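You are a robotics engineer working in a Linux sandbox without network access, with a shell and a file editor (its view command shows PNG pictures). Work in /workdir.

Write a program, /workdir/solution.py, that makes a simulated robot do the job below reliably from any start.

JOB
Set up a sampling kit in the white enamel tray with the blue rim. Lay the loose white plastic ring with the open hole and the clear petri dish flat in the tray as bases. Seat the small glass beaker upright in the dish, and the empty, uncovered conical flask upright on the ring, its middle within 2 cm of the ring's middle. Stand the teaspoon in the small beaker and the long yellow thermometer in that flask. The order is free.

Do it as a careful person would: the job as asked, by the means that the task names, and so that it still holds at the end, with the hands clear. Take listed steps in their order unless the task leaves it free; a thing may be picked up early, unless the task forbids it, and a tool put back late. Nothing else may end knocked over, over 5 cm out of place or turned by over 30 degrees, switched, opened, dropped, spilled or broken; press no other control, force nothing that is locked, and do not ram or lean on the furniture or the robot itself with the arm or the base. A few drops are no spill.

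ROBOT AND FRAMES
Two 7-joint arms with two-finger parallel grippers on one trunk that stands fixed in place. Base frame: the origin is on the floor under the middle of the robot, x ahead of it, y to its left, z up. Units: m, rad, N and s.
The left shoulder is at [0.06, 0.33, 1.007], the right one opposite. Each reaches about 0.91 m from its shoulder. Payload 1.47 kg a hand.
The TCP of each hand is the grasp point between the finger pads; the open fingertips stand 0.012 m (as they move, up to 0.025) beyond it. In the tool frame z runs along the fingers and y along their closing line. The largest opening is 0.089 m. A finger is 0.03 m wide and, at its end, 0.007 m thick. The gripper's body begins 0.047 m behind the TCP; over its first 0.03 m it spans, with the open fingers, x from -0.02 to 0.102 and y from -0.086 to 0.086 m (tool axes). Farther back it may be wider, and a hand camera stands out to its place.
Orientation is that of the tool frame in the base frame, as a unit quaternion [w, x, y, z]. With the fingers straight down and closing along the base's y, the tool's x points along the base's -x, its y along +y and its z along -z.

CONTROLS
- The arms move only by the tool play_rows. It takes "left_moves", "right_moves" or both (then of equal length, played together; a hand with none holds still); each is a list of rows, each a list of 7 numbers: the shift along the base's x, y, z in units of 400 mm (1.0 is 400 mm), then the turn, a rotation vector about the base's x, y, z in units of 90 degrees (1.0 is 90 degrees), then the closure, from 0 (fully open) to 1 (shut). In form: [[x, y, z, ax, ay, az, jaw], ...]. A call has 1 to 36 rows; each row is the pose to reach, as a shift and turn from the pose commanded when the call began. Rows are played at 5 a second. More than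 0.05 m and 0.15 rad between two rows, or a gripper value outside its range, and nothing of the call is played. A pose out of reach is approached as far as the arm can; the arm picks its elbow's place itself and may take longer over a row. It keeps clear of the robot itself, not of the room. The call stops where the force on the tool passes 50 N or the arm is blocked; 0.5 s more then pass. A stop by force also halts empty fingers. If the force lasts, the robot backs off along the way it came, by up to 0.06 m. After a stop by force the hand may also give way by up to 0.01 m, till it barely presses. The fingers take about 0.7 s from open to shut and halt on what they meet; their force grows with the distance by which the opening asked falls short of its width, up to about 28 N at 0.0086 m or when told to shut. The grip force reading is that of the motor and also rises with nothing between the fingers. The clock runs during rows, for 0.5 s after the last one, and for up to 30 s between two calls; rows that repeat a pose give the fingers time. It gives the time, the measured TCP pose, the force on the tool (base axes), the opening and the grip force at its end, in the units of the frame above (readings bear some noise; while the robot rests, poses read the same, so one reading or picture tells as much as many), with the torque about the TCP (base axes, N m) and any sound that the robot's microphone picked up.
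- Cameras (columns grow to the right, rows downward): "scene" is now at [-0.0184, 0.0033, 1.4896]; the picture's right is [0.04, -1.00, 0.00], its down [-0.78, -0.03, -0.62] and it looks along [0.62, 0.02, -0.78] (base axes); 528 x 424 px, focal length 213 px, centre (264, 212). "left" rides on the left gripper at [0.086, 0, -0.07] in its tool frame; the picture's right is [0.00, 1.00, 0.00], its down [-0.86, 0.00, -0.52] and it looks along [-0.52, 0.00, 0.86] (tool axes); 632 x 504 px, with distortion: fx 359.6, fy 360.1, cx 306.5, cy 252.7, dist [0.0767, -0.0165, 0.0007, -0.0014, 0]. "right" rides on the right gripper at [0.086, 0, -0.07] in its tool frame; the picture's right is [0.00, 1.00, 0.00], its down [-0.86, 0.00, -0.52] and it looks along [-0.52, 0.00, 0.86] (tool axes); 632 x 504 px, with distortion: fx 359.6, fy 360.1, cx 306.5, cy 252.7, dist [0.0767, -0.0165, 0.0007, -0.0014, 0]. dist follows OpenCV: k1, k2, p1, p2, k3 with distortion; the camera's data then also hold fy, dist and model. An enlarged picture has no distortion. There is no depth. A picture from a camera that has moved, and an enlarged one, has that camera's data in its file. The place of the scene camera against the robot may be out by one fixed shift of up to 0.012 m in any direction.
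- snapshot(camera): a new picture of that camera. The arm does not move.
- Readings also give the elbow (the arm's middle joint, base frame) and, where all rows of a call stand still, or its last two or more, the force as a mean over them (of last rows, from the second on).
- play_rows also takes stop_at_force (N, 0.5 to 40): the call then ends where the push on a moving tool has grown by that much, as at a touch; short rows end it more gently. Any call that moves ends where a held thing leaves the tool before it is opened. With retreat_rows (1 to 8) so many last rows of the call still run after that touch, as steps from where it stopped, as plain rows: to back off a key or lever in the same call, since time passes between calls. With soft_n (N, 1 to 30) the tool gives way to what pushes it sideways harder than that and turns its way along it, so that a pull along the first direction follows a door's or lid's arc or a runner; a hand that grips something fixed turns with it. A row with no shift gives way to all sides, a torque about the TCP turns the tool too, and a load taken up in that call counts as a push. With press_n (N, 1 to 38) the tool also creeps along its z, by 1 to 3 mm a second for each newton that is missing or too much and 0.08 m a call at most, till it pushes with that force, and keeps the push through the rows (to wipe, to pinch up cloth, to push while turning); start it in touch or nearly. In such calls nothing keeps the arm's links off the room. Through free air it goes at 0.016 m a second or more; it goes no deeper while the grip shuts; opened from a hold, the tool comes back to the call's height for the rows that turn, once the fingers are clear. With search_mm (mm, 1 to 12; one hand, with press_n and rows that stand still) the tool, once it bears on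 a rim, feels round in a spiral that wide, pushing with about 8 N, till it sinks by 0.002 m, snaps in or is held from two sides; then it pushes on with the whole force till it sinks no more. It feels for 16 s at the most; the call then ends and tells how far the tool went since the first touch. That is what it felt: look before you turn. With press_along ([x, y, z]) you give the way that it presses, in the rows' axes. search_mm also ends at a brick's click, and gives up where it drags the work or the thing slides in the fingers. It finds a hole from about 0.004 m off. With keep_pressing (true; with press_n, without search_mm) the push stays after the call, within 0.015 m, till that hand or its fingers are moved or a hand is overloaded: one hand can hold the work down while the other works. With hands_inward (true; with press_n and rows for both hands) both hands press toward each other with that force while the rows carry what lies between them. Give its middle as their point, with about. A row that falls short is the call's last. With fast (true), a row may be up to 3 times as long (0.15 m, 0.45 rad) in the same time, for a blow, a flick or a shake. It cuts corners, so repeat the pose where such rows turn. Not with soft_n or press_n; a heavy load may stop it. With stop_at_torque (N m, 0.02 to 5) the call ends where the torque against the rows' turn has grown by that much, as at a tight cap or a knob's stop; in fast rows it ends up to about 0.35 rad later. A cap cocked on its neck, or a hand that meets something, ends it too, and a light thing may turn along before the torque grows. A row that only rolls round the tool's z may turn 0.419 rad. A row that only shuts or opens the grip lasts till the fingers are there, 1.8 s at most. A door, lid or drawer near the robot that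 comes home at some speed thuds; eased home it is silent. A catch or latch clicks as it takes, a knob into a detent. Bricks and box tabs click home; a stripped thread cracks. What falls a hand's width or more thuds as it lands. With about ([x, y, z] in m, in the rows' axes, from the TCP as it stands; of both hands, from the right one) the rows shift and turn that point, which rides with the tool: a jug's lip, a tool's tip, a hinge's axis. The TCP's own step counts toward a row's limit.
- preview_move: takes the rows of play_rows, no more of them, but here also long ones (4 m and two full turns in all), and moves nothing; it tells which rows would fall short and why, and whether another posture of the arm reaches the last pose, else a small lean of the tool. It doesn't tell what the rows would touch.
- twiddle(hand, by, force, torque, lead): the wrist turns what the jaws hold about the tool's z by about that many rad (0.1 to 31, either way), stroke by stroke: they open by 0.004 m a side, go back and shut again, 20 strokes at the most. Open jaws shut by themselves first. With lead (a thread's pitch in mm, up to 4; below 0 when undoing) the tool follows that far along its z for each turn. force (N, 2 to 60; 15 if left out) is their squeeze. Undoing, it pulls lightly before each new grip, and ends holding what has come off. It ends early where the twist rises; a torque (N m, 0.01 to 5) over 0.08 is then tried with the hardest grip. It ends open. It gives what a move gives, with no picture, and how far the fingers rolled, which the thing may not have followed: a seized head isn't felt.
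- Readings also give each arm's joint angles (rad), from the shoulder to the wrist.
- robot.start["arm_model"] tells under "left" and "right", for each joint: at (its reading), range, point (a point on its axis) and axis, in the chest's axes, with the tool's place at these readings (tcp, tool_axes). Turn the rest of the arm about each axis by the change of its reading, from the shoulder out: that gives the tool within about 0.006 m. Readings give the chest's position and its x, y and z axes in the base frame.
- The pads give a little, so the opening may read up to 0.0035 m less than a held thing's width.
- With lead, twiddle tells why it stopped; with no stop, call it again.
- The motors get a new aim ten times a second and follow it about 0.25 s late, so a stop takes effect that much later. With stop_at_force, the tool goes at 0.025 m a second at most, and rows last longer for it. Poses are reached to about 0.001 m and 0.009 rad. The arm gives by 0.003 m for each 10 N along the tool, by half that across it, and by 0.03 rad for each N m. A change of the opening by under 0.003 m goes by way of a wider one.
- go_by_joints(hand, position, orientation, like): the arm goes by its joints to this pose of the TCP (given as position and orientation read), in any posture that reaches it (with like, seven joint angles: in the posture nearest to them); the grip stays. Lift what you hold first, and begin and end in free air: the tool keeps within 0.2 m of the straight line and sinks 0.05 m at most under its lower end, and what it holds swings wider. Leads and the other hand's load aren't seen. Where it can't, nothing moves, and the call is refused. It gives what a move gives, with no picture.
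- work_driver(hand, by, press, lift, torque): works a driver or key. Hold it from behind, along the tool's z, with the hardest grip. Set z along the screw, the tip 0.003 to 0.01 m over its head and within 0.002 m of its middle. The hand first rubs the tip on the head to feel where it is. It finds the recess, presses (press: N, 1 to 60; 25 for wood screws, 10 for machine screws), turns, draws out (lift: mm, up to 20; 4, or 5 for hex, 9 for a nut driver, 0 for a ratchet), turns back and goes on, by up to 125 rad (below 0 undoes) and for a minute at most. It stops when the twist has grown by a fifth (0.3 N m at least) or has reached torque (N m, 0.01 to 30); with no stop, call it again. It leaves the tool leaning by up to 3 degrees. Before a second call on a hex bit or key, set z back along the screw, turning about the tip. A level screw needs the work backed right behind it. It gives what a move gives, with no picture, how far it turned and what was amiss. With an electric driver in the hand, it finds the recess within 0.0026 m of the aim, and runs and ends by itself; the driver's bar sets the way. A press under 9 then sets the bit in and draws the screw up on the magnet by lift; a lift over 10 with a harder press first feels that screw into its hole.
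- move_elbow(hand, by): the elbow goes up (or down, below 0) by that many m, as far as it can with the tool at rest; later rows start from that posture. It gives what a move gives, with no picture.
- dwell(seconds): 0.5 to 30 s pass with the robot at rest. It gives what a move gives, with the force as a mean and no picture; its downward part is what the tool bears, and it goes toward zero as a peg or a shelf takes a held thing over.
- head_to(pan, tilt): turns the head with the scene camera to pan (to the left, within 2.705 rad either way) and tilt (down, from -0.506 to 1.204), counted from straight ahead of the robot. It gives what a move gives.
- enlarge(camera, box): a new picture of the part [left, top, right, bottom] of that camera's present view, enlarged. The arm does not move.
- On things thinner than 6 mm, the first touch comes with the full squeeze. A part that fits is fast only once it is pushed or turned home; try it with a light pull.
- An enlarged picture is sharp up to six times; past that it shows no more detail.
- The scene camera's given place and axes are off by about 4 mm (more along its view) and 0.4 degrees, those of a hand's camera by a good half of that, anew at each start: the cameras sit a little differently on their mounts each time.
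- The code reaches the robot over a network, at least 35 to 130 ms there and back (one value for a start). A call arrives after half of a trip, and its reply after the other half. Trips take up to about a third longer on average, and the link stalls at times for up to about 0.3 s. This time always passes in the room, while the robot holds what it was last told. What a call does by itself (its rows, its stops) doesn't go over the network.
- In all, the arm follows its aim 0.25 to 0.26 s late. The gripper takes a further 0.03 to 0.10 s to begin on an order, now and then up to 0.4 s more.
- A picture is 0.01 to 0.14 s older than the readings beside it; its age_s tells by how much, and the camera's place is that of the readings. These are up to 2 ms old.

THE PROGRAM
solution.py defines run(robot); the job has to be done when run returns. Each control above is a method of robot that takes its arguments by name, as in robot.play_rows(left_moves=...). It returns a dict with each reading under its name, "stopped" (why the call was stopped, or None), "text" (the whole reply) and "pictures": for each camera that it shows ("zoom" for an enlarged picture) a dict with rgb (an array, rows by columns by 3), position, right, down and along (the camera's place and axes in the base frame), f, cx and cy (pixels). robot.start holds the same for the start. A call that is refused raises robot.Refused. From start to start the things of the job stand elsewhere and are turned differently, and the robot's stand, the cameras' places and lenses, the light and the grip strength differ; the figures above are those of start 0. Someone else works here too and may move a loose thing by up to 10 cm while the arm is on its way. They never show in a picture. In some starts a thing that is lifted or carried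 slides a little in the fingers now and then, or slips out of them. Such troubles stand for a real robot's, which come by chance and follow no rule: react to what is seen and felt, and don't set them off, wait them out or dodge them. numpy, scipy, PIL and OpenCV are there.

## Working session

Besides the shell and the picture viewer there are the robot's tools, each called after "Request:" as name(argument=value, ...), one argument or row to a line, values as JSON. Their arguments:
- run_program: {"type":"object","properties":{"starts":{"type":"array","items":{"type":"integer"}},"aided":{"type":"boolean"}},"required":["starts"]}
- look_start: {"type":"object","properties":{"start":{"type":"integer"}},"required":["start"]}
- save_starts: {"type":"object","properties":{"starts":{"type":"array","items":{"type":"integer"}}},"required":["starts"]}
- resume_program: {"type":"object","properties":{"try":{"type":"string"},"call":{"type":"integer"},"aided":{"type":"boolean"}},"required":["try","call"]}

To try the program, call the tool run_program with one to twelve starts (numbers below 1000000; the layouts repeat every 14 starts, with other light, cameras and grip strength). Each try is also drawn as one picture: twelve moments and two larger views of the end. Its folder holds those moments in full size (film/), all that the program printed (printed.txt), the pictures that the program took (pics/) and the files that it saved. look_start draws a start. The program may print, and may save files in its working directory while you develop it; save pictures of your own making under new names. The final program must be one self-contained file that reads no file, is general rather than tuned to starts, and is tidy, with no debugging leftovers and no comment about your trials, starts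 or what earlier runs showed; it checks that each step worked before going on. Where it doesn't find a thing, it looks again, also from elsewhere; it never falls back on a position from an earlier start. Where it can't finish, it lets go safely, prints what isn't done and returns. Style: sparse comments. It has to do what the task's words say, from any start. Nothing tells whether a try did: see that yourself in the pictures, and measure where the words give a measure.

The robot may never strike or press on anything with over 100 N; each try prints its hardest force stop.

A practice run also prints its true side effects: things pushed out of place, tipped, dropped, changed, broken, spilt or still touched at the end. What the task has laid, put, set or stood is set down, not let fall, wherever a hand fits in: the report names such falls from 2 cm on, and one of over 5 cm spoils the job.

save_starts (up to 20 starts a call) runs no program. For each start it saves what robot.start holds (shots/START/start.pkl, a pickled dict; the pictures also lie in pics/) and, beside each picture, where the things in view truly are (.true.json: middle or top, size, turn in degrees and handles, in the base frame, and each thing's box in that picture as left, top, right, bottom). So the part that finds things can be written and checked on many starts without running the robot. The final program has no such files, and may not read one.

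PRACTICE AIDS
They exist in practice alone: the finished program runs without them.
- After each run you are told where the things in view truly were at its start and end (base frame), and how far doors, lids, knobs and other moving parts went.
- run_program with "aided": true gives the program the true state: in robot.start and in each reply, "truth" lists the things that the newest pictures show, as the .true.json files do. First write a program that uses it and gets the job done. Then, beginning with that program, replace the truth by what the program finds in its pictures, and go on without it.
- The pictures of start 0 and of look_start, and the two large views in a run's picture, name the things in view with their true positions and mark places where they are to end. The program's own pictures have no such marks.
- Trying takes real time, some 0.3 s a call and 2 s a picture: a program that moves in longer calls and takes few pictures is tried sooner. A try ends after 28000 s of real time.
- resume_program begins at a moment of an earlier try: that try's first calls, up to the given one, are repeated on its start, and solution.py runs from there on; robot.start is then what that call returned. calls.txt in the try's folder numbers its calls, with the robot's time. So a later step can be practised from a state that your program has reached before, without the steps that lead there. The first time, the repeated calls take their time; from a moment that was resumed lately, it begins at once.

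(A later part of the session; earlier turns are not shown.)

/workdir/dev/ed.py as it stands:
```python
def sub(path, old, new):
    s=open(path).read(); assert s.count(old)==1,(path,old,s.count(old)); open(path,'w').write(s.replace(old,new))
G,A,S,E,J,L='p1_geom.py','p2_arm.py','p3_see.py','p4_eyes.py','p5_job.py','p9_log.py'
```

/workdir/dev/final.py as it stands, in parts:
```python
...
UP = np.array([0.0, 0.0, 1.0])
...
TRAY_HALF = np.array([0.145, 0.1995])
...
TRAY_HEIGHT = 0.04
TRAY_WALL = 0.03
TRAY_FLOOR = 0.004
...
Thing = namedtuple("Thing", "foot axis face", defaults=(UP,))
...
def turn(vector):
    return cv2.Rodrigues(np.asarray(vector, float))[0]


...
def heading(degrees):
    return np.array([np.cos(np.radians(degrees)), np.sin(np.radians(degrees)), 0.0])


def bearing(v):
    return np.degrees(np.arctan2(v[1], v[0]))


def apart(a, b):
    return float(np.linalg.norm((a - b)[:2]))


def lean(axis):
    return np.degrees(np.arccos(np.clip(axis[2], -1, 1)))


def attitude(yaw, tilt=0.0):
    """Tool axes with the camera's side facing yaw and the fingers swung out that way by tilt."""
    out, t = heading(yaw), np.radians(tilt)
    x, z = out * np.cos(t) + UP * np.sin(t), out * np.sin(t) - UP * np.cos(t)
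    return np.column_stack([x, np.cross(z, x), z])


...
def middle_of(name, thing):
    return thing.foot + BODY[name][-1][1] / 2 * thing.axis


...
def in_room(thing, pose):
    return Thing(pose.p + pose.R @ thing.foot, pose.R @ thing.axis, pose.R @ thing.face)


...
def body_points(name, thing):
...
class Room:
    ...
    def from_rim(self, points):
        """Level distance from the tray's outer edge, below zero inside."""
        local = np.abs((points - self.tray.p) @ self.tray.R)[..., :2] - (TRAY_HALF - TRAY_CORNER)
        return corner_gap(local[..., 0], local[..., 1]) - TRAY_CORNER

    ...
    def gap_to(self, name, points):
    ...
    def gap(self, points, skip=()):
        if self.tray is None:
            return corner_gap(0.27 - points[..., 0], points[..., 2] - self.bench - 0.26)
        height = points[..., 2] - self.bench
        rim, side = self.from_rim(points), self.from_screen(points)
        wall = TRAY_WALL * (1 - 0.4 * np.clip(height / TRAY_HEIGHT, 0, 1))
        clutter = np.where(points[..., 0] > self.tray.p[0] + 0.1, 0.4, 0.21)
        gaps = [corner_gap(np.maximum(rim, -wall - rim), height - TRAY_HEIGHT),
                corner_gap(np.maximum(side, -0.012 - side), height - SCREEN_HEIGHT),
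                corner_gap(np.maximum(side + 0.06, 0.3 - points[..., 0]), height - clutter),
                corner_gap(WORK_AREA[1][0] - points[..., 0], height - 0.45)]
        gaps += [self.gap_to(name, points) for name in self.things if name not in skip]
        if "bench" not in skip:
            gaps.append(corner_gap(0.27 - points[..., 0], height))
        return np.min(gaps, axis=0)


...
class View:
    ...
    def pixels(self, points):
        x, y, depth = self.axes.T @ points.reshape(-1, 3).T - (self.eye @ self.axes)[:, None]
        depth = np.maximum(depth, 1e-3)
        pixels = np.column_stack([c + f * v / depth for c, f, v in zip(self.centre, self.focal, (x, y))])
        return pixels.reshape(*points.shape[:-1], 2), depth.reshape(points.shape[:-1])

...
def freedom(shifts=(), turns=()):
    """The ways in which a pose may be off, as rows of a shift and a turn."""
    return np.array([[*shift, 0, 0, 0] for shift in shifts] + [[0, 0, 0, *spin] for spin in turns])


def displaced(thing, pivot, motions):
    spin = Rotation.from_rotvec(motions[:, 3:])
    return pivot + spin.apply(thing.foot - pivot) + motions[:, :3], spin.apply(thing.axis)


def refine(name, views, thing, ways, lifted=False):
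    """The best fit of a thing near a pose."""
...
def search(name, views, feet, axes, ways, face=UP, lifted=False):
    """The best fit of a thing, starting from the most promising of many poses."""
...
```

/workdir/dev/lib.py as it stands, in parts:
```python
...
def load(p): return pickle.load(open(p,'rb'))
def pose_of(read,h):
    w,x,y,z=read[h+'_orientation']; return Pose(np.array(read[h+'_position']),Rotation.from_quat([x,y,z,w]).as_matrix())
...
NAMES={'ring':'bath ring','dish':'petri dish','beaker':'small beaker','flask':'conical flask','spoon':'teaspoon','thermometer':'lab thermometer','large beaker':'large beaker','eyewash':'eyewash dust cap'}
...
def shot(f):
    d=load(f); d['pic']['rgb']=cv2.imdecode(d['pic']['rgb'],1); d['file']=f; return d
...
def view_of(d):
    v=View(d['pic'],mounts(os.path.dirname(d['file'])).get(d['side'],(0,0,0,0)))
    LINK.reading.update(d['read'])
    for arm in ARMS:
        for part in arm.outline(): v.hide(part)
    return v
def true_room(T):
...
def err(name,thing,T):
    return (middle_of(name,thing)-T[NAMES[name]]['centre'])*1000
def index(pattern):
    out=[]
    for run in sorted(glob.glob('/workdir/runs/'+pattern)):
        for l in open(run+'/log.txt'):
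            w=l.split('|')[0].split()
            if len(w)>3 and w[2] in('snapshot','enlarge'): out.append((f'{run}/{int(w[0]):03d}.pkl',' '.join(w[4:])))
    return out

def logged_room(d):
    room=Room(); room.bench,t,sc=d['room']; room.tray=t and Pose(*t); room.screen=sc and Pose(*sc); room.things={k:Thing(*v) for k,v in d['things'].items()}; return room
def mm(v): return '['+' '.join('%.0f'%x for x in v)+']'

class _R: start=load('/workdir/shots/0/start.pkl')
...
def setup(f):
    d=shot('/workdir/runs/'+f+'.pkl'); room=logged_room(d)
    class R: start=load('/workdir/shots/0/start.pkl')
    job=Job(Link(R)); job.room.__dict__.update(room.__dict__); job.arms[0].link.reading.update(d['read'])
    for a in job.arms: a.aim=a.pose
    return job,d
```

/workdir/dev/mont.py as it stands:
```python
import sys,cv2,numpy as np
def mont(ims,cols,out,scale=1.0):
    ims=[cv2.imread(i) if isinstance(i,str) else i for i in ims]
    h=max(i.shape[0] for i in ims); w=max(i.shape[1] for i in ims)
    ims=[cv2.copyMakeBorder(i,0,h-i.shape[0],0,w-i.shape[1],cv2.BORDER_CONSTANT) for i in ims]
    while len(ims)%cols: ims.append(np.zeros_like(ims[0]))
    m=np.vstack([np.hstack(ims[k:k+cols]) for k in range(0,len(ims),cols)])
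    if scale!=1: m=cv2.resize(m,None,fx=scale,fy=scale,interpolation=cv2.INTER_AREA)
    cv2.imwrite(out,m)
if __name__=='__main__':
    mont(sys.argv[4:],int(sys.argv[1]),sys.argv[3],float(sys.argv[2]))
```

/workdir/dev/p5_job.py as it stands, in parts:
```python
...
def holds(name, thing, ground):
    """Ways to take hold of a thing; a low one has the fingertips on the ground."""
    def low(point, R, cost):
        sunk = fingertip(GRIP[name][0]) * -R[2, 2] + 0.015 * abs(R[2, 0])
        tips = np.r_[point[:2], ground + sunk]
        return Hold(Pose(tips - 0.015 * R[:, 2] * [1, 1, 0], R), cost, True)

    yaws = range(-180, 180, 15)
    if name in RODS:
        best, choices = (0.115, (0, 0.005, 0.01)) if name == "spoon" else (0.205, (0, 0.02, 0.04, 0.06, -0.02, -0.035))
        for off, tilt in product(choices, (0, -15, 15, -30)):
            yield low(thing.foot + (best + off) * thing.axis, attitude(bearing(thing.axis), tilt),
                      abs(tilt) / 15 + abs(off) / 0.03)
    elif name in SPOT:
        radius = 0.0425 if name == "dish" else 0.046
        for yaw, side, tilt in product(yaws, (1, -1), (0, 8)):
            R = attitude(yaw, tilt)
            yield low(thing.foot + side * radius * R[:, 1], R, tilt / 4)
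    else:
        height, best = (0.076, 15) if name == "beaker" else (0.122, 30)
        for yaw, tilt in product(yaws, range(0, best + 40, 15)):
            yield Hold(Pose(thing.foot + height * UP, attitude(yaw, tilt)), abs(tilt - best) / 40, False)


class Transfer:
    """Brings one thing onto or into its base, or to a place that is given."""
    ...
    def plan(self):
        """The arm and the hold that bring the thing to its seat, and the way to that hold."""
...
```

```bash
cd /workdir/dev; export OMP_NUM_THREADS=1; grep -n "TROUBLE\|plan \|lower" /workdir/runs/014_start28/log.txt | cut -c1-140; grep -n "teaspoon" /workdir/runs/014_start28/log.txt | cut -c1-220; echo; tail -42 /workdir/runs/014_start3/log.txt | head -22 | sed 's/  */ /g; s/, /,/g' | cut -c1-220
```

```text
26:    plan dish left yaw -15 tilt 0 n 1 2.3s
53:    lower dish True yaw -15 above 0.0027 7.0s
61:    plan beaker left yaw -60 tilt 15 n 1 3.4s
95:    lower beaker True yaw -60 above 0.0032 13.7s
104:    plan spoon left yaw 0 tilt 0 n 1 0.9s
109:    plan spoon left yaw -0 tilt 0 n 1 0.8s
114:    plan spoon left yaw 1 tilt 0 n 1 0.9s
127:    plan spoon NONE 0.1s
129:    plan spoon NONE 0.1s
130:TROUBLE no arm can bring the spoon to its place
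155:    plan spoon NONE 0.1s
156:TROUBLE no arm can bring the spoon to its place
181:    plan ring left yaw -45 tilt 0 n 1 2.4s
205:    lower ring True yaw -45 above 0.0014 6.0s
213:    plan flask left yaw 0 tilt 60 n 1 1.6s
245:    lower flask True yaw 60 above 0.0002 13.7s
253:    plan thermometer left yaw -90 tilt 0 n 1 1.0s
287:    lower thermometer True yaw -75 above 0.0019 11.2s
296:    plan spoon NONE 0.1s
297:TROUBLE no arm can bring the spoon to its place
325:    plan spoon NONE 0.0s
326:TROUBLE no arm can bring the spoon to its place
120:74 186.0  l 14 sf [0.4928, 0.1411, 0.8829] F [-0.2, -0.1, -0.1] open 0.0297   ['teaspoon [0.496, 0.104, 0.861] y-174 t13 z0.851']

156 373.6 l 1 [0.523,0.2316,1.091] F [-0.3,-0.2,-0.7] open 0.011 
157 377.9 l 36 sf [0.5229,0.2342,1.0756] F [0.6,-0.3,1.4] open 0.011 STOP row 19 (left hand): touch ['thermometer [0.527,0.219,1.021] y-74 t86 z0.871']
 lower thermometer True yaw -75 above 0.0025 10.9s
158 379.3 l 3 [0.5224,0.2327,1.0757] F [0.5,0.2,1.0] open 0.0302 ['thermometer [0.527,0.212,1.014] y-79 t73 z0.869']
159 382.0 l 11 [0.4999,0.3193,1.081] F [0.6,0.1,0.4] open 0.0302 
160 382.0 snapshot left put thermometer | 
161 382.0 enlarge scene put thermometer | 
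 find thermometer 0.32 [0.423 0.277 0.858] lean 90 err [-104,65,-156] 0.7s
 in_vessel thermometer 0.55 [0.528 0.212 1.013] lean 18 err [1,0,-1] 0.5s
 settle thermometer True stayed 0.01 err [1,0,-1] 0.6s
162 387.7 l 17 [0.3679,0.4978,1.2176] F [0.0,-0.8,-0.7] open 0.0302 
163 389.0 go_by_joints l 0 [0.3703,0.4998,1.2177] F [-0.3,0.3,-1.0] open 0.0302 
164 391.2 l 8 [0.3547,0.2358,1.2277] F [0.8,-0.9,-0.7] open 0.0887 
165 391.2 snapshot left survey 2 | 
166 393.8 l 9 [0.3799,0.1203,1.2106] F [-0.6,0.3,-0.1] open 0.0887 
167 393.8 snapshot left survey 2 | 
168 397.0 l 12 [0.368,0.5,1.2152] F [0.3,0.2,0.8] open 0.0887 
169 399.9 r 11 [0.3724,-0.1408,1.2369] F [1.2,-1.0,0.8] open 0.0889 
170 399.9 snapshot right survey 2 | 
171 402.3 r 8 [0.4421,-0.031,1.2037] F [-0.9,0.0,0.3] open 0.0889 
172 402.3 snapshot right survey 2 | 
173 406.1 r 15 [0.3733,-0.5003,1.2187] F [0.3,0.7,0.2] open 0.0889 
```

```bash
cd /workdir/dev; grep -n "TROUBLE\|plan \|lower" /workdir/runs/014_start10/log.txt | cut -c1-140;  grep -n "flask \[" /workdir/runs/014_start10/log.txt | sed 's/ F \[[^]]*\]//; s/  */ /g; s/, /,/g' | cut -c1-200 | head -50; grep "in_hand flask\|flask \[" /workdir/runs/014_start29/log.txt | sed 's/ F \[[^]]*\]//; s/  */ /g; s/, /,/g' | cut -c1-200
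```

```text
25:    plan dish left yaw -45 tilt 0 n 1 2.6s
52:    lower dish True yaw -60 above 0.0022 6.7s
60:    plan beaker left yaw -75 tilt 15 n 1 2.2s
94:    lower beaker True yaw -60 above 0.0032 14.8s
103:    plan spoon left yaw 1 tilt 0 n 1 0.7s
149:    lower spoon True yaw -60 above 0.0035 11.0s
158:    plan ring left yaw -45 tilt 0 n 1 3.9s
171:TROUBLE a thing slipped out of the left hand
201:    plan ring left yaw -45 tilt 0 n 1 2.4s
225:    lower ring True yaw -45 above 0.0013 5.0s
233:    plan flask right yaw -60 tilt 30 n 3 2.4s
263:    lower flask False yaw 90 above 0.0787 16.0s
271:    lower flask False yaw 90 above 0.0910 4.1s
281:    lower flask False yaw 90 above 0.0441 5.8s
302:    lower flask False yaw 90 above 0.0741 14.4s
323:    lower flask False yaw 90 above 0.0746 14.0s
345:    lower flask False yaw 90 above 0.0403 11.9s
347:TROUBLE the flask does not go onto its seat
382:    plan flask right yaw 0 tilt 30 n 3 2.4s
408:    lower flask True yaw 90 above -0.0030 11.1s
417:    plan thermometer left yaw -90 tilt 0 n 1 1.2s
457:    lower thermometer True yaw -90 above 0.0041 13.5s
242:150 369.8 r 3 [0.6609,-0.1634,0.974] open 0.0376 ['flask [0.662,-0.165,0.923] y162 t0 z0.85']
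243:151 372.1 r 8 [0.6618,-0.1639,1.053] open 0.0364 ['flask [0.661,-0.16,0.957] y166 t1 z0.884']
244:152 382.4 r 36 [0.4592,0.1882,1.0647] open 0.0364 ['flask [0.458,0.184,0.969] y-44 t1 z0.896']
251:156 391.2 r 8 [0.4625,0.1901,1.088] open 0.0364 ['flask [0.458,0.2,0.993] y-44 t9 z0.912']
257:159 398.0 r 3 [0.4577,0.188,1.0839] open 0.0364 ['flask [0.458,0.197,0.988] y-44 t8 z0.908']
264:162 404.6 r 2 [0.4581,0.191,1.0895] open 0.0364 ['flask [0.458,0.2,0.994] y-44 t8 z0.914']
265:163 406.6 r 6 [0.4577,0.1786,1.0879] open 0.0364 ['flask [0.458,0.222,1.002] y-40 t29 z0.91']
272:166 411.8 r 1 [0.4576,0.1769,1.0923] open 0.0364 ['flask [0.458,0.22,1.007] y-40 t29 z0.914']
273:167 413.8 r 5 [0.4606,0.1921,1.0811] open 0.0364 ['flask [0.46,0.204,0.986] y-44 t9 z0.905']
279:170 420.9 r 2 [0.4609,0.1908,1.0696] open 0.0364 ['flask [0.459,0.201,0.974] y-44 t9 z0.893']
280:171 423.6 r 15 sf [0.4601,0.1905,1.0382] open 0.0364 STOP row 10 (right hand): touch ['flask [0.459,0.201,0.943] y-44 t9 z0.862']
282:172 425.6 r 7 [0.46,0.1905,1.0778] open 0.0364 ['flask [0.459,0.201,0.982] y-44 t8 z0.902']
283:173 426.6 r 1 [0.4545,0.1848,1.0681] open 0.0364 ['flask [0.453,0.195,0.973] y-44 t9 z0.892']
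289:176 433.2 r 2 [0.4538,0.1851,1.0714] open 0.0364 ['flask [0.45,0.197,0.976] y-44 t10 z0.895']
295:179 438.0 r 2 [0.4552,0.1833,1.0682] open 0.0364 ['flask [0.45,0.191,0.972] y-44 t8 z0.893']
301:182 445.4 r 4 [0.4559,0.1846,1.0657] open 0.0364 ['flask [0.456,0.197,0.97] y-44 t10 z0.889']
303:183 446.4 r 2 [0.4562,0.1854,1.0771] open 0.0364 ['flask [0.456,0.198,0.982] y-44 t10 z0.9']
304:184 447.4 r 1 [0.456,0.1901,1.0659] open 0.0364 ['flask [0.456,0.203,0.971] y-44 t10 z0.889']
310:187 454.5 r 5 [0.4607,0.1881,1.0645] open 0.0364 ['flask [0.459,0.192,0.969] y-44 t5 z0.891']
316:190 461.3 r 8 [0.4582,0.19,1.0656] open 0.0364 ['flask [0.465,0.181,0.97] y-44 t5 z0.894']
322:193 468.3 r 8 [0.4535,0.1934,1.0931] open 0.0364 ['flask [0.456,0.199,0.997] y-44 t6 z0.919']
324:194 469.4 r 2 [0.454,0.1934,1.1044] open 0.0364 ['flask [0.456,0.2,1.009] y-44 t7 z0.93']
325:195 470.5 r 1 [0.4584,0.1878,1.094] open 0.0364 ['flask [0.461,0.195,0.998] y-44 t6 z0.92']
331:198 476.7 r 5 [0.4639,0.1836,1.0644] open 0.0364 ['flask [0.465,0.19,0.968] y-44 t6 z0.89']
337:201 482.1 r 4 [0.4632,0.1866,1.0828] open 0.0364 ['flask [0.459,0.196,0.987] y-44 t8 z0.907']
343:204 487.5 r 3 [0.4607,0.1836,1.0711] open 0.0364 ['flask [0.456,0.192,0.976] y-44 t8 z0.896']
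344:205 490.2 r 15 sf [0.459,0.1843,1.0376] open 0.0364 STOP row 11 (right hand): touch ['flask [0.455,0.193,0.942] y-44 t8 z0.863']
346:206 492.5 r 8 [0.4606,0.1845,1.0823] open 0.0364 ['flask [0.457,0.186,0.989] y-44 t4 z0.913']
348:207 500.3 r 36 [0.4578,0.1861,1.0638] open 0.0364 ['flask [0.457,0.161,0.977] y-46 t12 z0.894']
349:208 508.3 r 36 [0.5036,0.0372,1.0615] open 0.0364 ['flask [0.482,0.039,0.974] y-141 t10 z0.892']
350:209 513.5 r 22 [0.661,-0.1621,1.0601] open 0.0364 ['flask [0.657,-0.15,0.971] y166 t5 z0.894']
351:210 519.1 r 36 sf [0.6618,-0.1617,1.0146] open 0.0364 STOP row 25 (right hand): touch ['flask [0.658,-0.15,0.925] y166 t5 z0.848']
352:211 520.8 r 3 [0.6618,-0.1617,1.0146] open 0.0693 ['flask [0.657,-0.142,0.922] y163 t0 z0.85']
392:233 586.4 r 8 [0.6572,-0.1411,1.0529] open 0.038 ['flask [0.657,-0.141,1.003] y163 t0 z0.93']
393:234 591.7 r 22 [0.4572,0.1877,1.0655] open 0.038 ['flask [0.457,0.188,1.015] y-107 t0 z0.943']
399:237 598.5 r 1 [0.4586,0.1884,1.0679] open 0.038 ['flask [0.458,0.188,1.018] y-107 t1 z0.944']
400:238 602.1 r 15 sf [0.4586,0.1891,1.0114] open 0.038 ['flask [0.458,0.189,0.961] y-107 t1 z0.888']
407:242 614.1 r 36 sf [0.4602,0.1888,0.9899] open 0.038 STOP row 24 (right hand): touch ['flask [0.46,0.188,0.94] y-107 t0 z0.867']
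128 303.4 r 3 [0.7057,-0.2359,0.9713] open 0.0399 ['flask [0.705,-0.235,0.922] y-164 t0 z0.85']
129 305.6 r 8 [0.7057,-0.2359,1.0495] open 0.0399 ['flask [0.704,-0.236,1.001] y-164 t0 z0.928']
130 311.5 r 25 [0.5233,0.2341,1.062] open 0.0399 ['flask [0.524,0.233,1.013] y-60 t0 z0.94']
 in_hand flask 0.37 [0.52 0.232 1.01 ] lean 2 err [-3,-1,-3] 3.6s
133 317.8 r 2 [0.5231,0.2343,1.0642] open 0.0399 ['flask [0.525,0.234,1.015] y-60 t2 z0.941']
 in_hand flask 0.37 [0.524 0.235 1.012] lean 2 err [0,1,-3] 3.2s
136 323.6 r 2 [0.523,0.2346,1.0643] open 0.0399 ['flask [0.523,0.233,1.016] y-60 t0 z0.943']
 in_hand flask 0.38 [0.522 0.233 1.012] lean 1 err [-1,0,-4] 3.2s
140 333.0 r 15 sf [0.5229,0.234,1.0086] open 0.0399 ['flask [0.523,0.232,0.96] y-59 t1 z0.887']
 in_hand flask 0.39 [0.519 0.231 0.959] lean 3 err [-4,-1,-1] 3.3s
143 338.8 r 3 [0.5231,0.2332,1.0067] open 0.0399 ['flask [0.525,0.234,0.958] y-60 t3 z0.883']
 in_hand flask 0.37 [0.519 0.232 0.954] lean 3 err [-5,-2,-4] 3.4s
146 344.9 r 2 [0.5233,0.2338,1.0092] open 0.0399 ['flask [0.527,0.234,0.961] y-59 t4 z0.885']
 in_hand flask 0.36 [0.521 0.232 0.957] lean 1 err [-5,-2,-4] 4.2s
149 351.7 r 1 [0.523,0.2341,1.0079] open 0.0399 ['flask [0.527,0.234,0.959] y-59 t5 z0.883']
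150 356.6 r 36 sf [0.5237,0.2337,0.9906] open 0.0399 STOP row 21 (right hand): touch ['flask [0.527,0.234,0.942] y-59 t5 z0.866']
151 358.0 r 3 [0.5237,0.2337,0.9906] open 0.07 ['flask [0.532,0.234,0.939] y-61 t0 z0.867']
```

```bash
cd /workdir/dev; export OMP_NUM_THREADS=1; cat p4_true.py | sed -n 1,22p; cat > t32.py <<'E'
from lib import *
name=sys.argv[1]
for run in sys.argv[2:]:
    idx=index(run); grasped=None; prev=''
    for (f,tag),(f2,tag2) in zip(idx,idx[1:]):
        if tag.startswith('at '): grasped=None
        if tag.startswith('align '+name) and tag2==tag and load(f)['side']!='scene':
            d,e=shot(f),shot(f2); views=[view_of(d),view_of(e)]
            pose=pose_of(d['read'],d['arm'])
            grasped=grasped or Thing(*d['held'])
            thing,(x,y,z)=in_room(grasped,pose),pose.R.T
            pivot = thing.foot + (pose.p - thing.foot) @ thing.axis * thing.axis
            sideways, few = np.cross(y, thing.axis), np.radians([-4, -2, 0, 2, 4])
            nods = np.array([[0, 0, 0, *(a * y + b * sideways)] for a, b in product(few, few)])
            ways = freedom([0.001 * x, 0.001 * z, 0.0005 * y], [0.008 * y, 0.008 * sideways])
            a=refine(name,views,thing,ways[:3],True)
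            b=search(name, views, *displaced(thing, pivot, nods), ways, thing.face, True)
            T=e['truth']
            print(f[-20:-4],tag[-5:],'true t',T[NAMES[name]]['tilt'],'| asis L%.0f'%lean(thing.axis),mm(err(name,thing,T)),'| rigid %.2f'%a.score,mm(err(name,a.thing,T)),'| nod %+.2f L%.0f'%(b.score-a.score,lean(b.thing.axis)),mm(err(name,b.thing,T)))
E
(python t32.py flask '014*' > o1.txt &  python t32.py beaker '014*' 013_start12 013_start13 > o2.txt; wait); cat o1.txt o2.txt
```

```text
NAMES={'ring':'bath ring','dish':'petri dish','beaker':'small beaker','flask':'conical flask','spoon':'teaspoon','thermometer':'lab thermometer','large beaker':'large beaker'}
def true_thing(name,t):
    c=np.array(t.get('centre') or t['top'],float)
    if name in ('spoon','thermometer'):
        a=-heading(t['yaw']) if name=='spoon' else heading(t['yaw'])
        if t['foot_top_z'][1]-t['foot_top_z'][0]>0.09: a=UP
        L=BODY[name][-1][1]
        return Thing(c-a*L/2,a)
    return Thing(np.r_[c[:2],t['foot_top_z'][0]],UP)

class Eyes:
    def __init__(self, link, room):
        self.link, self.room = link, room
    def shoot(self, arm, tag):
        TAG[0]=tag
        pic=self.link.call("snapshot", camera=arm.side)["pictures"][arm.side]
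        return View(pic)
    def survey(self, views):
        room=self.room; T=TRUTH
        if room.tray is None:
/014_start10/154 0.075 true t 1 | asis L0 [2 6 45] | rigid 0.14 [-1 8 37] | nod +0.02 L2 [0 9 39]
/014_start10/157 0.075 true t 9 | asis L9 [3 0 46] | rigid 0.07 [5 3 46] | nod +0.14 L0 [5 -6 45]
/014_start10/160 0.075 true t 8 | asis L8 [1 0 46] | rigid 0.06 [2 0 48] | nod +0.08 L11 [-5 3 48]
/014_start10/164 0.075 true t 29 | asis L29 [1 -17 43] | rigid 0.06 [2 -16 42] | nod +0.12 L34 [7 -13 41]
/014_start10/168 0.075 true t 9 | asis L9 [2 -1 46] | rigid 0.09 [-0 1 42] | nod +0.16 L2 [3 -9 37]
/014_start10/174 0.075 true t 8 | asis L9 [2 -0 46] | rigid 0.08 [3 3 44] | nod +0.08 L4 [2 -4 41]
/014_start10/177 0.075 true t 10 | asis L10 [3 -0 46] | rigid 0.10 [3 4 48] | nod +0.06 L11 [-2 4 45]
/014_start10/180 0.075 true t 8 | asis L8 [5 1 45] | rigid 0.08 [3 -1 43] | nod +0.06 L10 [10 1 44]
/014_start10/185 0.075 true t 10 | asis L10 [1 -1 46] | rigid 0.07 [2 -0 44] | nod +0.10 L13 [-6 2 47]
/014_start10/188 0.075 true t 5 | asis L5 [2 3 46] | rigid 0.08 [3 2 44] | nod +0.11 L12 [-5 5 42]
/014_start10/191 0.075 true t 5 | asis L6 [-2 9 45] | rigid 0.07 [-3 11 44] | nod +0.08 L4 [-7 11 44]
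/014_start10/196 0.075 true t 6 | asis L7 [-0 1 46] | rigid 0.09 [-3 4 49] | nod +0.10 L8 [-7 3 43]
/014_start10/199 0.075 true t 6 | asis L6 [1 2 46] | rigid 0.09 [2 1 45] | nod +0.07 L10 [-2 4 46]
/014_start10/202 0.075 true t 8 | asis L9 [3 0 46] | rigid 0.08 [3 1 40] | nod +0.04 L14 [2 4 47]
/014_start10/235 0.075 true t 0 | asis L0 [1 -0 1] | rigid 0.33 [0 -2 -3] | nod -0.00 L2 [1 0 -1]
/014_start10/239 0.018 true t 1 | asis L1 [1 -0 1] | rigid 0.33 [-1 -1 -2] | nod +0.01 L1 [-2 -2 -2]
/014_start28/134 0.075 true t 0 | asis L0 [1 1 -2] | rigid 0.36 [1 1 -2] | nod +0.11 L2 [0 -2 -1]
/014_start28/137 0.075 true t 2 | asis L2 [1 1 -1] | rigid 0.36 [-0 1 -2] | nod +0.11 L0 [-1 -2 -1]
/014_start28/141 0.018 true t 2 | asis L2 [1 1 -2] | rigid 0.37 [0 1 -1] | nod +0.09 L1 [-0 -2 -0]
/014_start29/131 0.075 true t 0 | asis L0 [-1 0 -1] | rigid 0.36 [-1 -0 -5] | nod +0.03 L1 [0 -0 -6]
/014_start29/134 0.075 true t 2 | asis L2 [-1 0 -0] | rigid 0.34 [-1 1 -1] | nod +0.04 L2 [-1 1 -1]
/014_start29/137 0.075 true t 0 | asis L0 [-2 0 -1] | rigid 0.35 [-1 -0 -5] | nod +0.04 L0 [-1 -0 -5]
/014_start29/141 0.018 true t 1 | asis L1 [-2 0 -1] | rigid 0.37 [-1 -0 -4] | nod +0.01 L2 [-3 -1 -2]
/014_start29/144 0.018 true t 3 | asis L3 [-1 -0 -1] | rigid 0.36 [-1 0 -3] | nod +0.02 L3 [-0 0 -5]
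/014_start29/147 0.018 true t 4 | asis L4 [-1 -0 -1] | rigid 0.33 [-0 -0 -3] | nod +0.03 L1 [-5 -1 -3]
s/014_start3/124 0.075 true t 0 | asis L0 [1 0 0] | rigid 0.24 [1 -0 -1] | nod +0.10 L1 [1 0 -4]
s/014_start3/128 0.018 true t 2 | asis L1 [1 0 -0] | rigid 0.29 [-0 -0 -2] | nod +0.07 L2 [-3 -1 -2]
/014_start30/149 0.075 true t 0 | asis L0 [0 0 -4] | rigid 0.33 [-0 -0 -4] | nod +0.02 L1 [-2 -0 -4]
/014_start30/153 0.018 true t 1 | asis L1 [0 0 -3] | rigid 0.34 [-1 -0 -3] | nod +0.03 L1 [-2 1 -2]
/014_start30/156 0.018 true t 3 | asis L3 [1 1 -3] | rigid 0.32 [-0 1 -1] | nod +0.03 L1 [-2 0 -2]
/014_start31/124 0.075 true t 0 | asis L0 [1 0 -0] | rigid 0.28 [-1 -1 -1] | nod +0.05 L4 [-5 -2 -0]
/014_start31/127 0.075 true t 3 | asis L3 [1 1 1] | rigid 0.28 [-1 -1 -2] | nod +0.03 L2 [-1 -1 -2]
/014_start31/130 0.075 true t 1 | asis L1 [2 1 1] | rigid 0.25 [0 2 1] | nod +0.08 L2 [0 0 -3]
/014_start31/134 0.018 true t 1 | asis L1 [1 1 2] | rigid 0.31 [-1 -1 -1] | nod +0.04 L1 [-1 -1 -4]
/014_start31/137 0.018 true t 3 | asis L3 [1 1 1] | rigid 0.29 [-0 -1 -3] | nod +0.04 L0 [-3 -1 -1]
/014_start32/128 0.075 true t 0 | asis L0 [-0 0 0] | rigid 0.27 [0 1 -0] | nod +0.07 L2 [-2 -0 -3]
/014_start32/131 0.075 true t 3 | asis L3 [-0 -0 1] | rigid 0.32 [0 -1 -4] | nod +0.01 L0 [-2 1 1]
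/014_start32/135 0.018 true t 1 | asis L1 [-1 -1 1] | rigid 0.30 [-0 -1 -2] | nod +0.07 L2 [-3 -1 -2]
/014_start32/138 0.018 true t 2 | asis L2 [-0 -0 1] | rigid 0.29 [0 -1 -3] | nod +0.04 L1 [-2 -1 -0]
/014_start33/126 0.075 true t 0 | asis L0 [1 0 1] | rigid 0.27 [2 0 0] | nod +0.06 L1 [0 -0 -4]
/014_start33/130 0.018 true t 1 | asis L1 [0 0 0] | rigid 0.29 [-0 -1 -4] | nod +0.03 L3 [-3 -0 0]
/014_start33/133 0.018 true t 2 | asis L2 [1 0 1] | rigid 0.29 [1 -1 -3] | nod +0.04 L1 [-0 -1 -2]
/014_start34/127 0.075 true t 0 | asis L0 [0 0 -1] | rigid 0.29 [1 -1 -1] | nod +0.04 L3 [-3 -3 -2]
/014_start34/130 0.075 true t 4 | asis L4 [0 -0 -1] | rigid 0.34 [0 -2 -5] | nod +0.02 L4 [1 -2 -5]
/014_start34/134 0.018 true t 3 | asis L3 [-0 0 -2] | rigid 0.31 [-0 -2 -5] | nod +0.04 L1 [-2 -1 -1]
/014_start35/121 0.075 true t 0 | asis L0 [0 -0 2] | rigid 0.36 [-0 0 -4] | nod +0.02 L3 [-4 -0 -1]
/014_start35/124 0.075 true t 2 | asis L2 [0 0 1] | rigid 0.37 [0 0 -4] | nod +0.04 L2 [-0 1 -4]
/014_start35/127 0.075 true t 1 | asis L1 [0 -0 1] | rigid 0.34 [0 0 -3] | nod +0.04 L1 [-1 1 -1]
/014_start35/131 0.018 true t 1 | asis L1 [1 -1 2] | rigid 0.33 [-0 0 -2] | nod +0.05 L1 [-2 -0 -2]
/014_start36/139 0.075 true t 0 | asis L0 [1 -0 -1] | rigid 0.35 [-0 -1 -3] | nod +0.03 L2 [-1 -2 -1]
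/014_start36/142 0.075 true t 2 | asis L2 [1 0 -0] | rigid 0.34 [0 -1 -2] | nod +0.02 L1 [0 -1 -1]
/014_start36/146 0.018 true t 1 | asis L1 [1 -0 -1] | rigid 0.34 [-0 -1 -1] | nod +0.04 L1 [-2 -2 -3]
/014_start37/129 0.075 true t 0 | asis L0 [1 -1 0] | rigid 0.35 [-0 -0 -3] | nod +0.03 L2 [-3 -2 -2]
/014_start37/133 0.018 true t 2 | asis L2 [0 0 -0] | rigid 0.33 [-1 -0 -4] | nod +0.04 L0 [-3 -1 -2]
/014_start10/047 0.075 true t 4 | asis L0 [2 1 4] | rigid 0.42 [2 -1 4] | nod +0.10 L3 [-0 -1 0]
/014_start10/050 0.075 true t 1 | asis L3 [3 0 4] | rigid 0.40 [2 -2 4] | nod +0.13 L1 [0 -2 3]
/014_start10/054 0.018 true t 1 | asis L3 [2 1 4] | rigid 0.45 [2 -1 4] | nod +0.06 L2 [0 -0 -0]
/014_start28/048 0.075 true t 0 | asis L0 [-1 1 -1] | rigid 0.52 [0 -0 -1] | nod +0.04 L1 [-0 -1 2]
/014_start28/051 0.075 true t 0 | asis L1 [-1 1 -1] | rigid 0.52 [-1 -1 1] | nod +0.03 L1 [-0 -1 1]
/014_start28/055 0.018 true t 0 | asis L1 [-1 1 -1] | rigid 0.52 [-0 -1 -1] | nod +0.02 L1 [-0 -1 2]
/014_start29/048 0.075 true t 1 | asis L0 [-1 -0 -1] | rigid 0.58 [-0 0 -1] | nod +0.00 L1 [0 -0 -0]
/014_start29/052 0.018 true t 0 | asis L1 [-0 -0 -1] | rigid 0.54 [1 -0 1] | nod +0.01 L1 [0 -0 1]
s/014_start3/047 0.075 true t 2 | asis L0 [-1 1 -6] | rigid 0.48 [1 -1 -1] | nod +0.06 L2 [1 -1 -1]
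s/014_start3/050 0.075 true t 1 | asis L1 [-1 1 -6] | rigid 0.49 [1 -0 1] | nod +0.08 L1 [1 -0 -1]
s/014_start3/054 0.018 true t 0 | asis L2 [-2 1 -7] | rigid 0.53 [0 -1 -2] | nod +0.05 L0 [1 -0 -2]
/014_start30/063 0.075 true t 0 | asis L0 [1 1 24] | rigid 0.39 [0 1 24] | nod +0.05 L3 [1 1 28]
/014_start30/066 0.075 true t 6 | asis L2 [5 1 27] | rigid 0.33 [4 1 25] | nod +0.05 L4 [6 1 26]
/014_start30/069 0.075 true t 4 | asis L2 [4 2 26] | rigid 0.35 [3 1 27] | nod +0.05 L1 [3 1 29]
/014_start30/073 0.018 true t 5 | asis L1 [5 2 27] | rigid 0.37 [2 1 26] | nod +0.04 L2 [4 1 26]
/014_start31/047 0.075 true t 1 | asis L0 [0 -1 -1] | rigid 0.56 [1 -0 -0] | nod +0.01 L2 [0 -1 0]
/014_start31/050 0.075 true t 1 | asis L1 [1 -1 -0] | rigid 0.54 [0 -0 1] | nod +0.04 L1 [0 -1 1]
/014_start31/054 0.018 true t 1 | asis L2 [0 -1 -1] | rigid 0.59 [1 0 -0] | nod +0.00 L2 [1 0 -0]
/014_start32/048 0.075 true t 0 | asis L0 [0 -0 1] | rigid 0.49 [0 -1 -1] | nod +0.02 L1 [-0 -1 -0]
/014_start32/052 0.018 true t 1 | asis L1 [0 -0 2] | rigid 0.52 [1 -0 -1] | nod +0.01 L1 [1 -0 -1]
/014_start33/047 0.075 true t 0 | asis L0 [0 0 1] | rigid 0.56 [2 -0 1] | nod +0.00 L0 [2 -0 1]
/014_start33/051 0.018 true t 1 | asis L1 [-0 -1 -1] | rigid 0.51 [-0 -1 1] | nod +0.02 L1 [0 -1 -0]
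/014_start34/048 0.075 true t 0 | asis L0 [0 -0 -3] | rigid 0.50 [2 -1 -0] | nod +0.02 L1 [2 -1 1]
/014_start34/052 0.018 true t 0 | asis L1 [-0 -1 -2] | rigid 0.46 [1 -1 -0] | nod +0.03 L3 [3 2 -4]
/014_start35/047 0.075 true t 0 | asis L0 [0 1 1] | rigid 0.53 [-0 -1 2] | nod +0.00 L0 [-0 -0 2]
/014_start35/051 0.018 true t 0 | asis L0 [0 0 1] | rigid 0.53 [0 -1 0] | nod +0.01 L1 [0 -1 0]
/014_start36/047 0.075 true t 1 | asis L0 [0 -1 -2] | rigid 0.55 [0 -1 -2] | nod +0.01 L0 [0 -0 -2]
/014_start36/051 0.018 true t 0 | asis L0 [0 -1 -2] | rigid 0.54 [0 -1 -1] | nod +0.01 L0 [0 -1 -1]
/014_start36/054 0.018 true t 2 | asis L1 [1 -1 -1] | rigid 0.56 [1 -1 -0] | nod +0.01 L2 [1 -1 -1]
/014_start37/048 0.075 true t 0 | asis L0 [-0 1 0] | rigid 0.50 [-0 -1 0] | nod +0.01 L0 [-0 -0 -0]
/014_start37/051 0.075 true t 0 | asis L0 [-1 1 0] | rigid 0.52 [-0 -0 -1] | nod +0.01 L1 [-0 -0 -1]
/014_start37/055 0.018 true t 1 | asis L1 [-0 1 1] | rigid 0.52 [-0 -1 -1] | nod -0.00 L1 [-0 -1 -0]
/013_start12/080 0.075 true t 1 | asis L0 [2 -2 -1] | rigid 0.55 [0 0 2] | nod +0.01 L1 [1 0 4]
/013_start12/083 0.075 true t 1 | asis L0 [2 -3 -2] | rigid 0.56 [1 0 1] | nod +0.01 L2 [-2 -1 4]
/013_start12/086 0.075 true t 3 | asis L3 [2 -4 -1] | rigid 0.54 [2 -1 1] | nod +0.03 L5 [-1 -1 2]
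/013_start12/116 0.075 true t 1 | asis L0 [1 -2 -2] | rigid 0.54 [1 0 1] | nod +0.02 L1 [-1 -2 3]
/013_start12/119 0.075 true t 2 | asis L2 [1 -2 -2] | rigid 0.52 [1 1 0] | nod +0.04 L0 [-2 -2 3]
/013_start12/123 0.018 true t 2 | asis L2 [1 -1 -1] | rigid 0.54 [1 2 1] | nod +0.05 L1 [-1 -0 2]
/013_start12/129 0.075 true t 2 | asis L2 [1 -2 -1] | rigid 0.53 [1 0 2] | nod +0.02 L1 [-1 -1 4]
/013_start12/132 0.075 true t 1 | asis L2 [1 -2 -1] | rigid 0.53 [1 0 2] | nod +0.02 L2 [-1 -1 2]
/013_start12/136 0.018 true t 2 | asis L2 [1 -2 -2] | rigid 0.54 [0 0 0] | nod +0.03 L0 [-1 -1 1]
/013_start13/049 0.075 true t 1 | asis L0 [0 -1 1] | rigid 0.59 [1 -0 1] | nod +0.02 L1 [1 -0 1]
/013_start13/052 0.075 true t 0 | asis L1 [-1 -1 1] | rigid 0.59 [0 -1 1] | nod +0.02 L1 [0 -0 1]
/013_start13/055 0.075 true t 0 | asis L1 [-1 -1 -0] | rigid 0.59 [0 -1 1] | nod +0.01 L0 [0 -1 1]
/013_start13/059 0.018 true t 1 | asis L1 [-0 -2 2] | rigid 0.58 [0 -1 1] | nod +0.01 L1 [0 -1 0]
/013_start13/100 0.075 true t 0 | asis L0 [-0 0 -0] | rigid 0.59 [0 -0 -0] | nod +0.00 L0 [1 -0 -0]
/013_start13/103 0.075 true t 0 | asis L0 [-0 1 0] | rigid 0.56 [0 -0 -0] | nod +0.01 L0 [1 0 0]
/013_start13/107 0.018 true t 1 | asis L1 [-0 -0 -1] | rigid 0.57 [0 -1 -0] | nod +0.02 L1 [1 -0 -1]
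```

```bash
cd /workdir/dev; export OMP_NUM_THREADS=1; cat > t33.py <<'E'
from lib import *
for run in sorted(glob.glob('/workdir/runs/01*'))+sorted(glob.glob('/workdir/runs/009*')):
    idx=index(os.path.basename(run))
    for (f,tag),(f2,tag2) in zip(idx,idx[1:]):
        if tag.startswith('ready') and tag2.split()[0] in('at','again','ready'):
            n=tag.split()[1]; a,b=load(f)['truth'],load(f2)['truth']
            if NAMES[n] not in a: continue
            p,q=np.array(a[NAMES[n]]['centre']),np.array(b[NAMES[n]]['centre'])
            if apart(p,q)>0.01:
                room=true_room(b); pts=body_points(n,room.things[n])
                print(f[-20:-4],n,p,'->',mm((q-p)*1000),'yaw',a[NAMES[n]]['yaw'],b[NAMES[n]]['yaw'],'t',b[NAMES[n]]['tilt'],'rim %.3f..%.3f'%(room.from_rim(pts).min(),room.from_rim(pts).max()),'things %.3f'%min(room.gap_to(k,pts).min() for k in room.things if k!=n))
E
python t33.py
```

```text
s/010_start2/089 ring [ 0.44  -0.071  0.856] -> [-46 -37 0] yaw 180.0 178.0 t 0 rim 0.043..0.181 things 0.110
s/011_start0/062 spoon [0.448 0.14  0.861] -> [0 76 0] yaw -180.0 152.0 t 13 rim -0.137..-0.023 things 0.071
s/012_start3/112 spoon [0.512 0.239 0.861] -> [-6 -69 0] yaw 167.0 -162.0 t 18 rim -0.097..-0.029 things 0.060
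s/012_start6/115 flask [ 0.64  -0.157  0.922] -> [54 7 0] yaw -74.0 -75.0 t 0 rim 0.239..0.323 things 0.053
s/012_start7/014 dish [ 0.6   -0.061  0.857] -> [-36 -43 0] yaw 180.0 -172.0 t 0 rim 0.075..0.162 things 0.018
/013_start10/040 beaker [ 0.455 -0.164  0.898] -> [51 6 0] yaw 100.0 99.0 t 0 rim 0.185..0.261 things 0.061
/013_start12/015 dish [0.6   0.011 0.857] -> [92 -18 0] yaw 177.0 177.0 t 0 rim 0.053..0.140 things 0.013
s/013_start8/122 flask [ 0.602 -0.115  0.922] -> [-10 1 0] yaw -28.0 -28.0 t 0 rim 0.138..0.222 things 0.110
s/013_start9/041 beaker [ 0.446 -0.217  0.898] -> [37 77 0] yaw 65.0 65.0 t 0 rim 0.195..0.270 things 0.037
/014_start28/072 spoon [0.448 0.14  0.861] -> [48 -36 0] yaw 180.0 -174.0 t 13 rim -0.057..-0.021 things 0.019
/014_start36/101 ring [ 0.411 -0.01   0.856] -> [-15 -87 8] yaw -180.0 -178.0 t 10 rim 0.094..0.232 things 0.110
s/009_start0/100 spoon [0.448 0.142 0.861] -> [42 78 0] yaw 178.0 169.0 t 18 rim -0.143..-0.062 things 0.024
s/009_start2/014 dish [ 0.583 -0.062  0.857] -> [46 -57 0] yaw -82.0 -82.0 t 0 rim 0.080..0.168 things 0.020
```

```bash
cd /workdir/dev; export OMP_NUM_THREADS=1; cat mont.py; grep -n "snapshot\|enlarge" /workdir/runs/014_start28/log.txt | sed -n 16,26p | cut -c1-100; cat > t34.py <<'E'
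from lib import *
ims=[]
for n in sys.argv[2:]:
    d=shot(f'/workdir/runs/{sys.argv[1]}/{n}.pkl'); v=view_of(d); room=logged_room(d)
    im=cv2.resize(cv2.convertScaleAbs(v.rgb[:,:,::-1].astype(np.float32)-120,alpha=2.0),None,fx=2,fy=2,interpolation=cv2.INTER_CUBIC)
    for off,col in((0.0,(0,0,255)),(0.01,(0,160,0)),(0.02,(255,0,0)),(0.03,(0,140,255))):
        for s in np.linspace(-0.1,0.1,9):
            for p in([s,-TRAY_HALF[1]+off,0.004],[TRAY_HALF[0]-off,1.5*s,0.004],[-TRAY_HALF[0]+off,1.5*s,0.004]):
                u,_=v.pixels(room.tray.p+room.tray.R@np.array(p)); cv2.circle(im,(int(u[0]*2+.5),int(u[1]*2+.5)),2,col,-1)
    ims.append(im)
cv2.imwrite('/workdir/pics/a.png',np.hstack(ims))
E
python t34.py 014_start28 077
```

```text
import sys,cv2,numpy as np
def mont(ims,cols,out,scale=1.0):
    ims=[cv2.imread(i) if isinstance(i,str) else i for i in ims]
    h=max(i.shape[0] for i in ims); w=max(i.shape[1] for i in ims)
    ims=[cv2.copyMakeBorder(i,0,h-i.shape[0],0,w-i.shape[1],cv2.BORDER_CONSTANT) for i in ims]
    while len(ims)%cols: ims.append(np.zeros_like(ims[0]))
    m=np.vstack([np.hstack(ims[k:k+cols]) for k in range(0,len(ims),cols)])
    if scale!=1: m=cv2.resize(m,None,fx=scale,fy=scale,interpolation=cv2.INTER_AREA)
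    cv2.imwrite(out,m)
if __name__=='__main__':
    mont(sys.argv[4:],int(sys.argv[1]),sys.argv[3],float(sys.argv[2]))
68:44 123.0 snapshot left at beaker | 
73:48 133.1 snapshot left align beaker 0.075 | 
74:49 133.1 enlarge scene align beaker 0.075 | 
79:51 138.9 snapshot left align beaker 0.075 | 
80:52 138.9 enlarge scene align beaker 0.075 | 
86:55 147.9 snapshot left align beaker 0.018 | 
87:56 147.9 enlarge scene align beaker 0.018 | 
98:63 166.1 snapshot left put beaker | 
99:64 166.1 enlarge scene put beaker | 
106:68 176.6 snapshot left ready spoon | 
111:70 178.8 snapshot left ready spoon | 
```

View /workdir/pics/a.png

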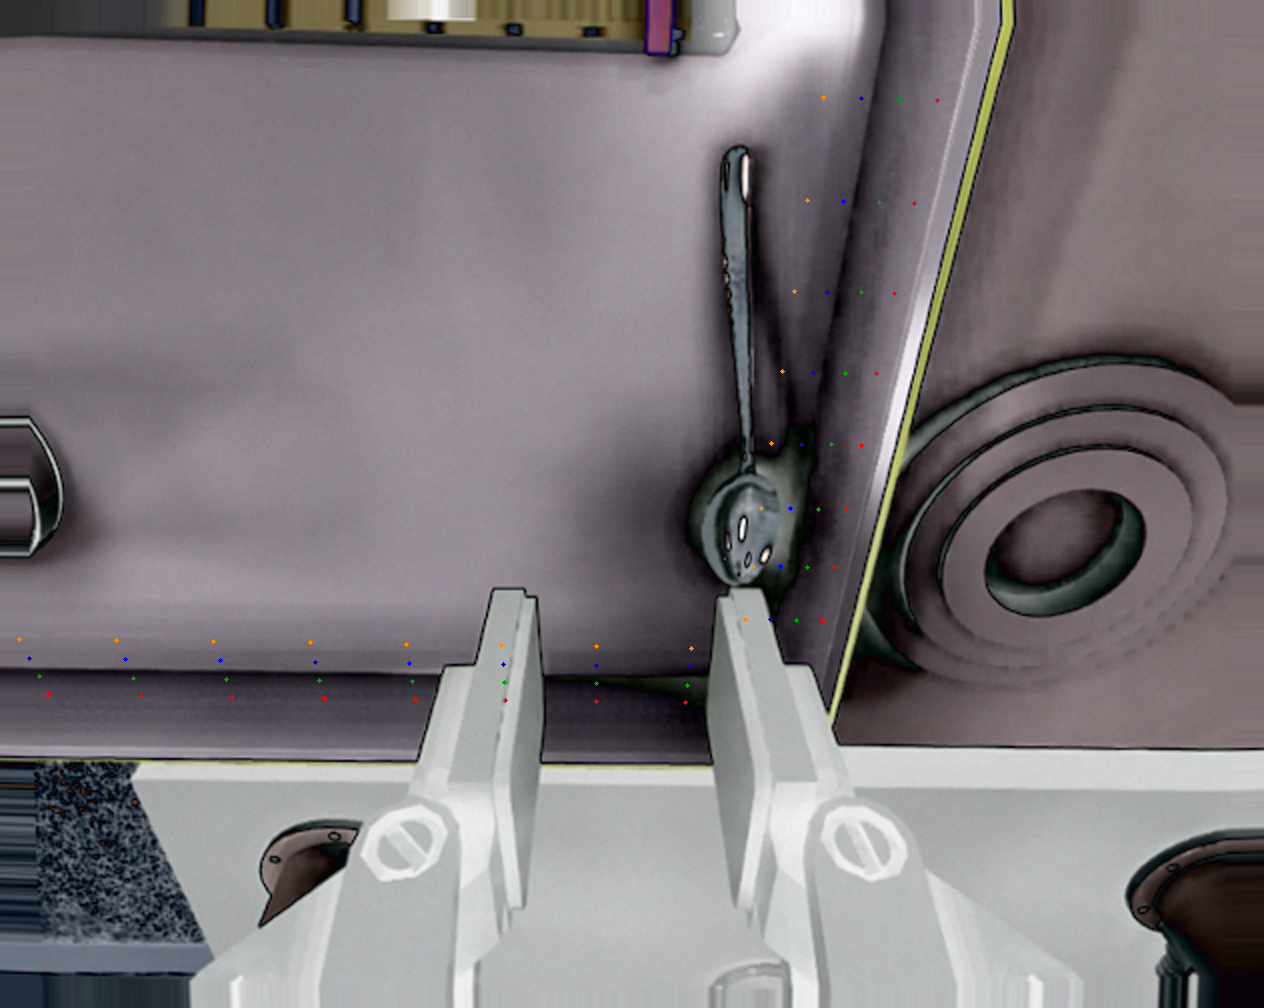

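```bash
cd /workdir/dev; export OMP_NUM_THREADS=1; cat > e2.py <<'E'
from ed import *
sub(G,"TRAY_WALL = 0.03","TRAY_WALL = 0.018")
sub(G,"(1 - 0.4 * np.clip(height / TRAY_HEIGHT, 0, 1))","(1 - 0.3 * np.clip(height / TRAY_HEIGHT, 0, 1))")
sub(J,"""        for off, tilt in product(choices, (0, -15, 15, -30)):
            yield low(thing.foot + (best + off) * thing.axis, attitude(bearing(thing.axis), tilt),
                      abs(tilt) / 15 + abs(off) / 0.03)
""","""        for off, tilt, side in product(choices, (0, -15, 15, -30), (0, 0.007, -0.007)):
            R = attitude(bearing(thing.axis), tilt)
            yield low(thing.foot + (best + off) * thing.axis + side * R[:, 1], R,
                      abs(tilt) / 15 + abs(off) / 0.03 + abs(side) / 0.004)
""")
E
python e2.py; cat > t35.py <<'E'
from lib import *
rng=np.random.default_rng(int(sys.argv[1])); name='spoon'; bad=[]; n=0
for run in sys.argv[2:]:
    f=[f for f,t in index(run) if t=='ready '+name][0]
    job,d=setup(f[len('/workdir/runs/'):-4]); room=job.room; base=room.things[name]
    for a in job.arms:
        a.link.reading[a.side+'_joint angles']=a.posture; a.link.reading[a.side+'_position']=a.home.p
        x,y,z,w=Rotation.from_matrix(a.home.R).as_quat(); a.link.reading[a.side+'_orientation']=[w,x,y,z]; a.aim=a.pose
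    k=0
    while k<12:
        mid=middle_of(name,base)+heading(rng.uniform(0,360))*rng.uniform(0.04,0.1)+rng.choice([0,1])*rng.uniform(0,0.1)*np.array([0,1,0])
        ax=turn(np.radians(rng.normal(0,22))*UP)@base.axis
        th=Thing(mid-0.07*ax,ax); pts=body_points(name,th)
        if room.gap(pts,(name,'bench')).min()<0.001 or room.from_rim(mid)>0: continue
        k+=1; n+=1; room.things[name]=th; t0=time.time()
        p=Transfer(job.eyes,name).plan()
        if p is None: bad.append(1); print(run,'NONE',mm((mid-room.tray.p)*1000),'yaw %.0f'%bearing(ax),'beaker %.3f'%room.gap_to('beaker',pts).min(),'rim %.3f'%room.from_rim(pts).max(),'thermo %.3f'%room.gap_to('thermometer',pts).min(),'%.1fs'%(time.time()-t0))
print(len(bad),n)
E
python t35.py 1 014_start28 014_start29 014_start32 014_start34 > o1.txt & python t35.py 2 014_start30 014_start31 014_start36 014_start33 > o2.txt; wait; cat o1.txt o2.txt
```

```text
014_start28 NONE [32 -73 11] yaw -3 beaker 0.110 rim -0.043 thermo 0.002 0.2s
014_start28 NONE [-50 49 11] yaw 20 beaker 0.011 rim -0.024 thermo 0.068 0.1s
014_start32 NONE [21 -147 11] yaw -18 beaker 0.110 rim -0.026 thermo 0.016 0.2s
014_start32 NONE [23 -140 11] yaw -19 beaker 0.110 rim -0.031 thermo 0.011 0.2s
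014_start34 NONE [32 -166 11] yaw -7 beaker 0.110 rim -0.019 thermo 0.022 0.2s
5 48
014_start30 NONE [24 -158 11] yaw -3 beaker 0.110 rim -0.028 thermo 0.012 0.2s
014_start30 NONE [25 -140 11] yaw -5 beaker 0.110 rim -0.047 thermo 0.001 0.2s
014_start31 NONE [-51 17 11] yaw 15 beaker 0.043 rim -0.022 thermo 0.066 0.1s
014_start36 NONE [-56 -162 11] yaw -1 beaker 0.110 rim -0.018 thermo 0.070 0.3s
014_start36 NONE [-44 -160 11] yaw -5 beaker 0.110 rim -0.026 thermo 0.058 0.3s
014_start33 NONE [13 -144 11] yaw -15 beaker 0.110 rim -0.032 thermo 0.012 0.7s
6 48
```

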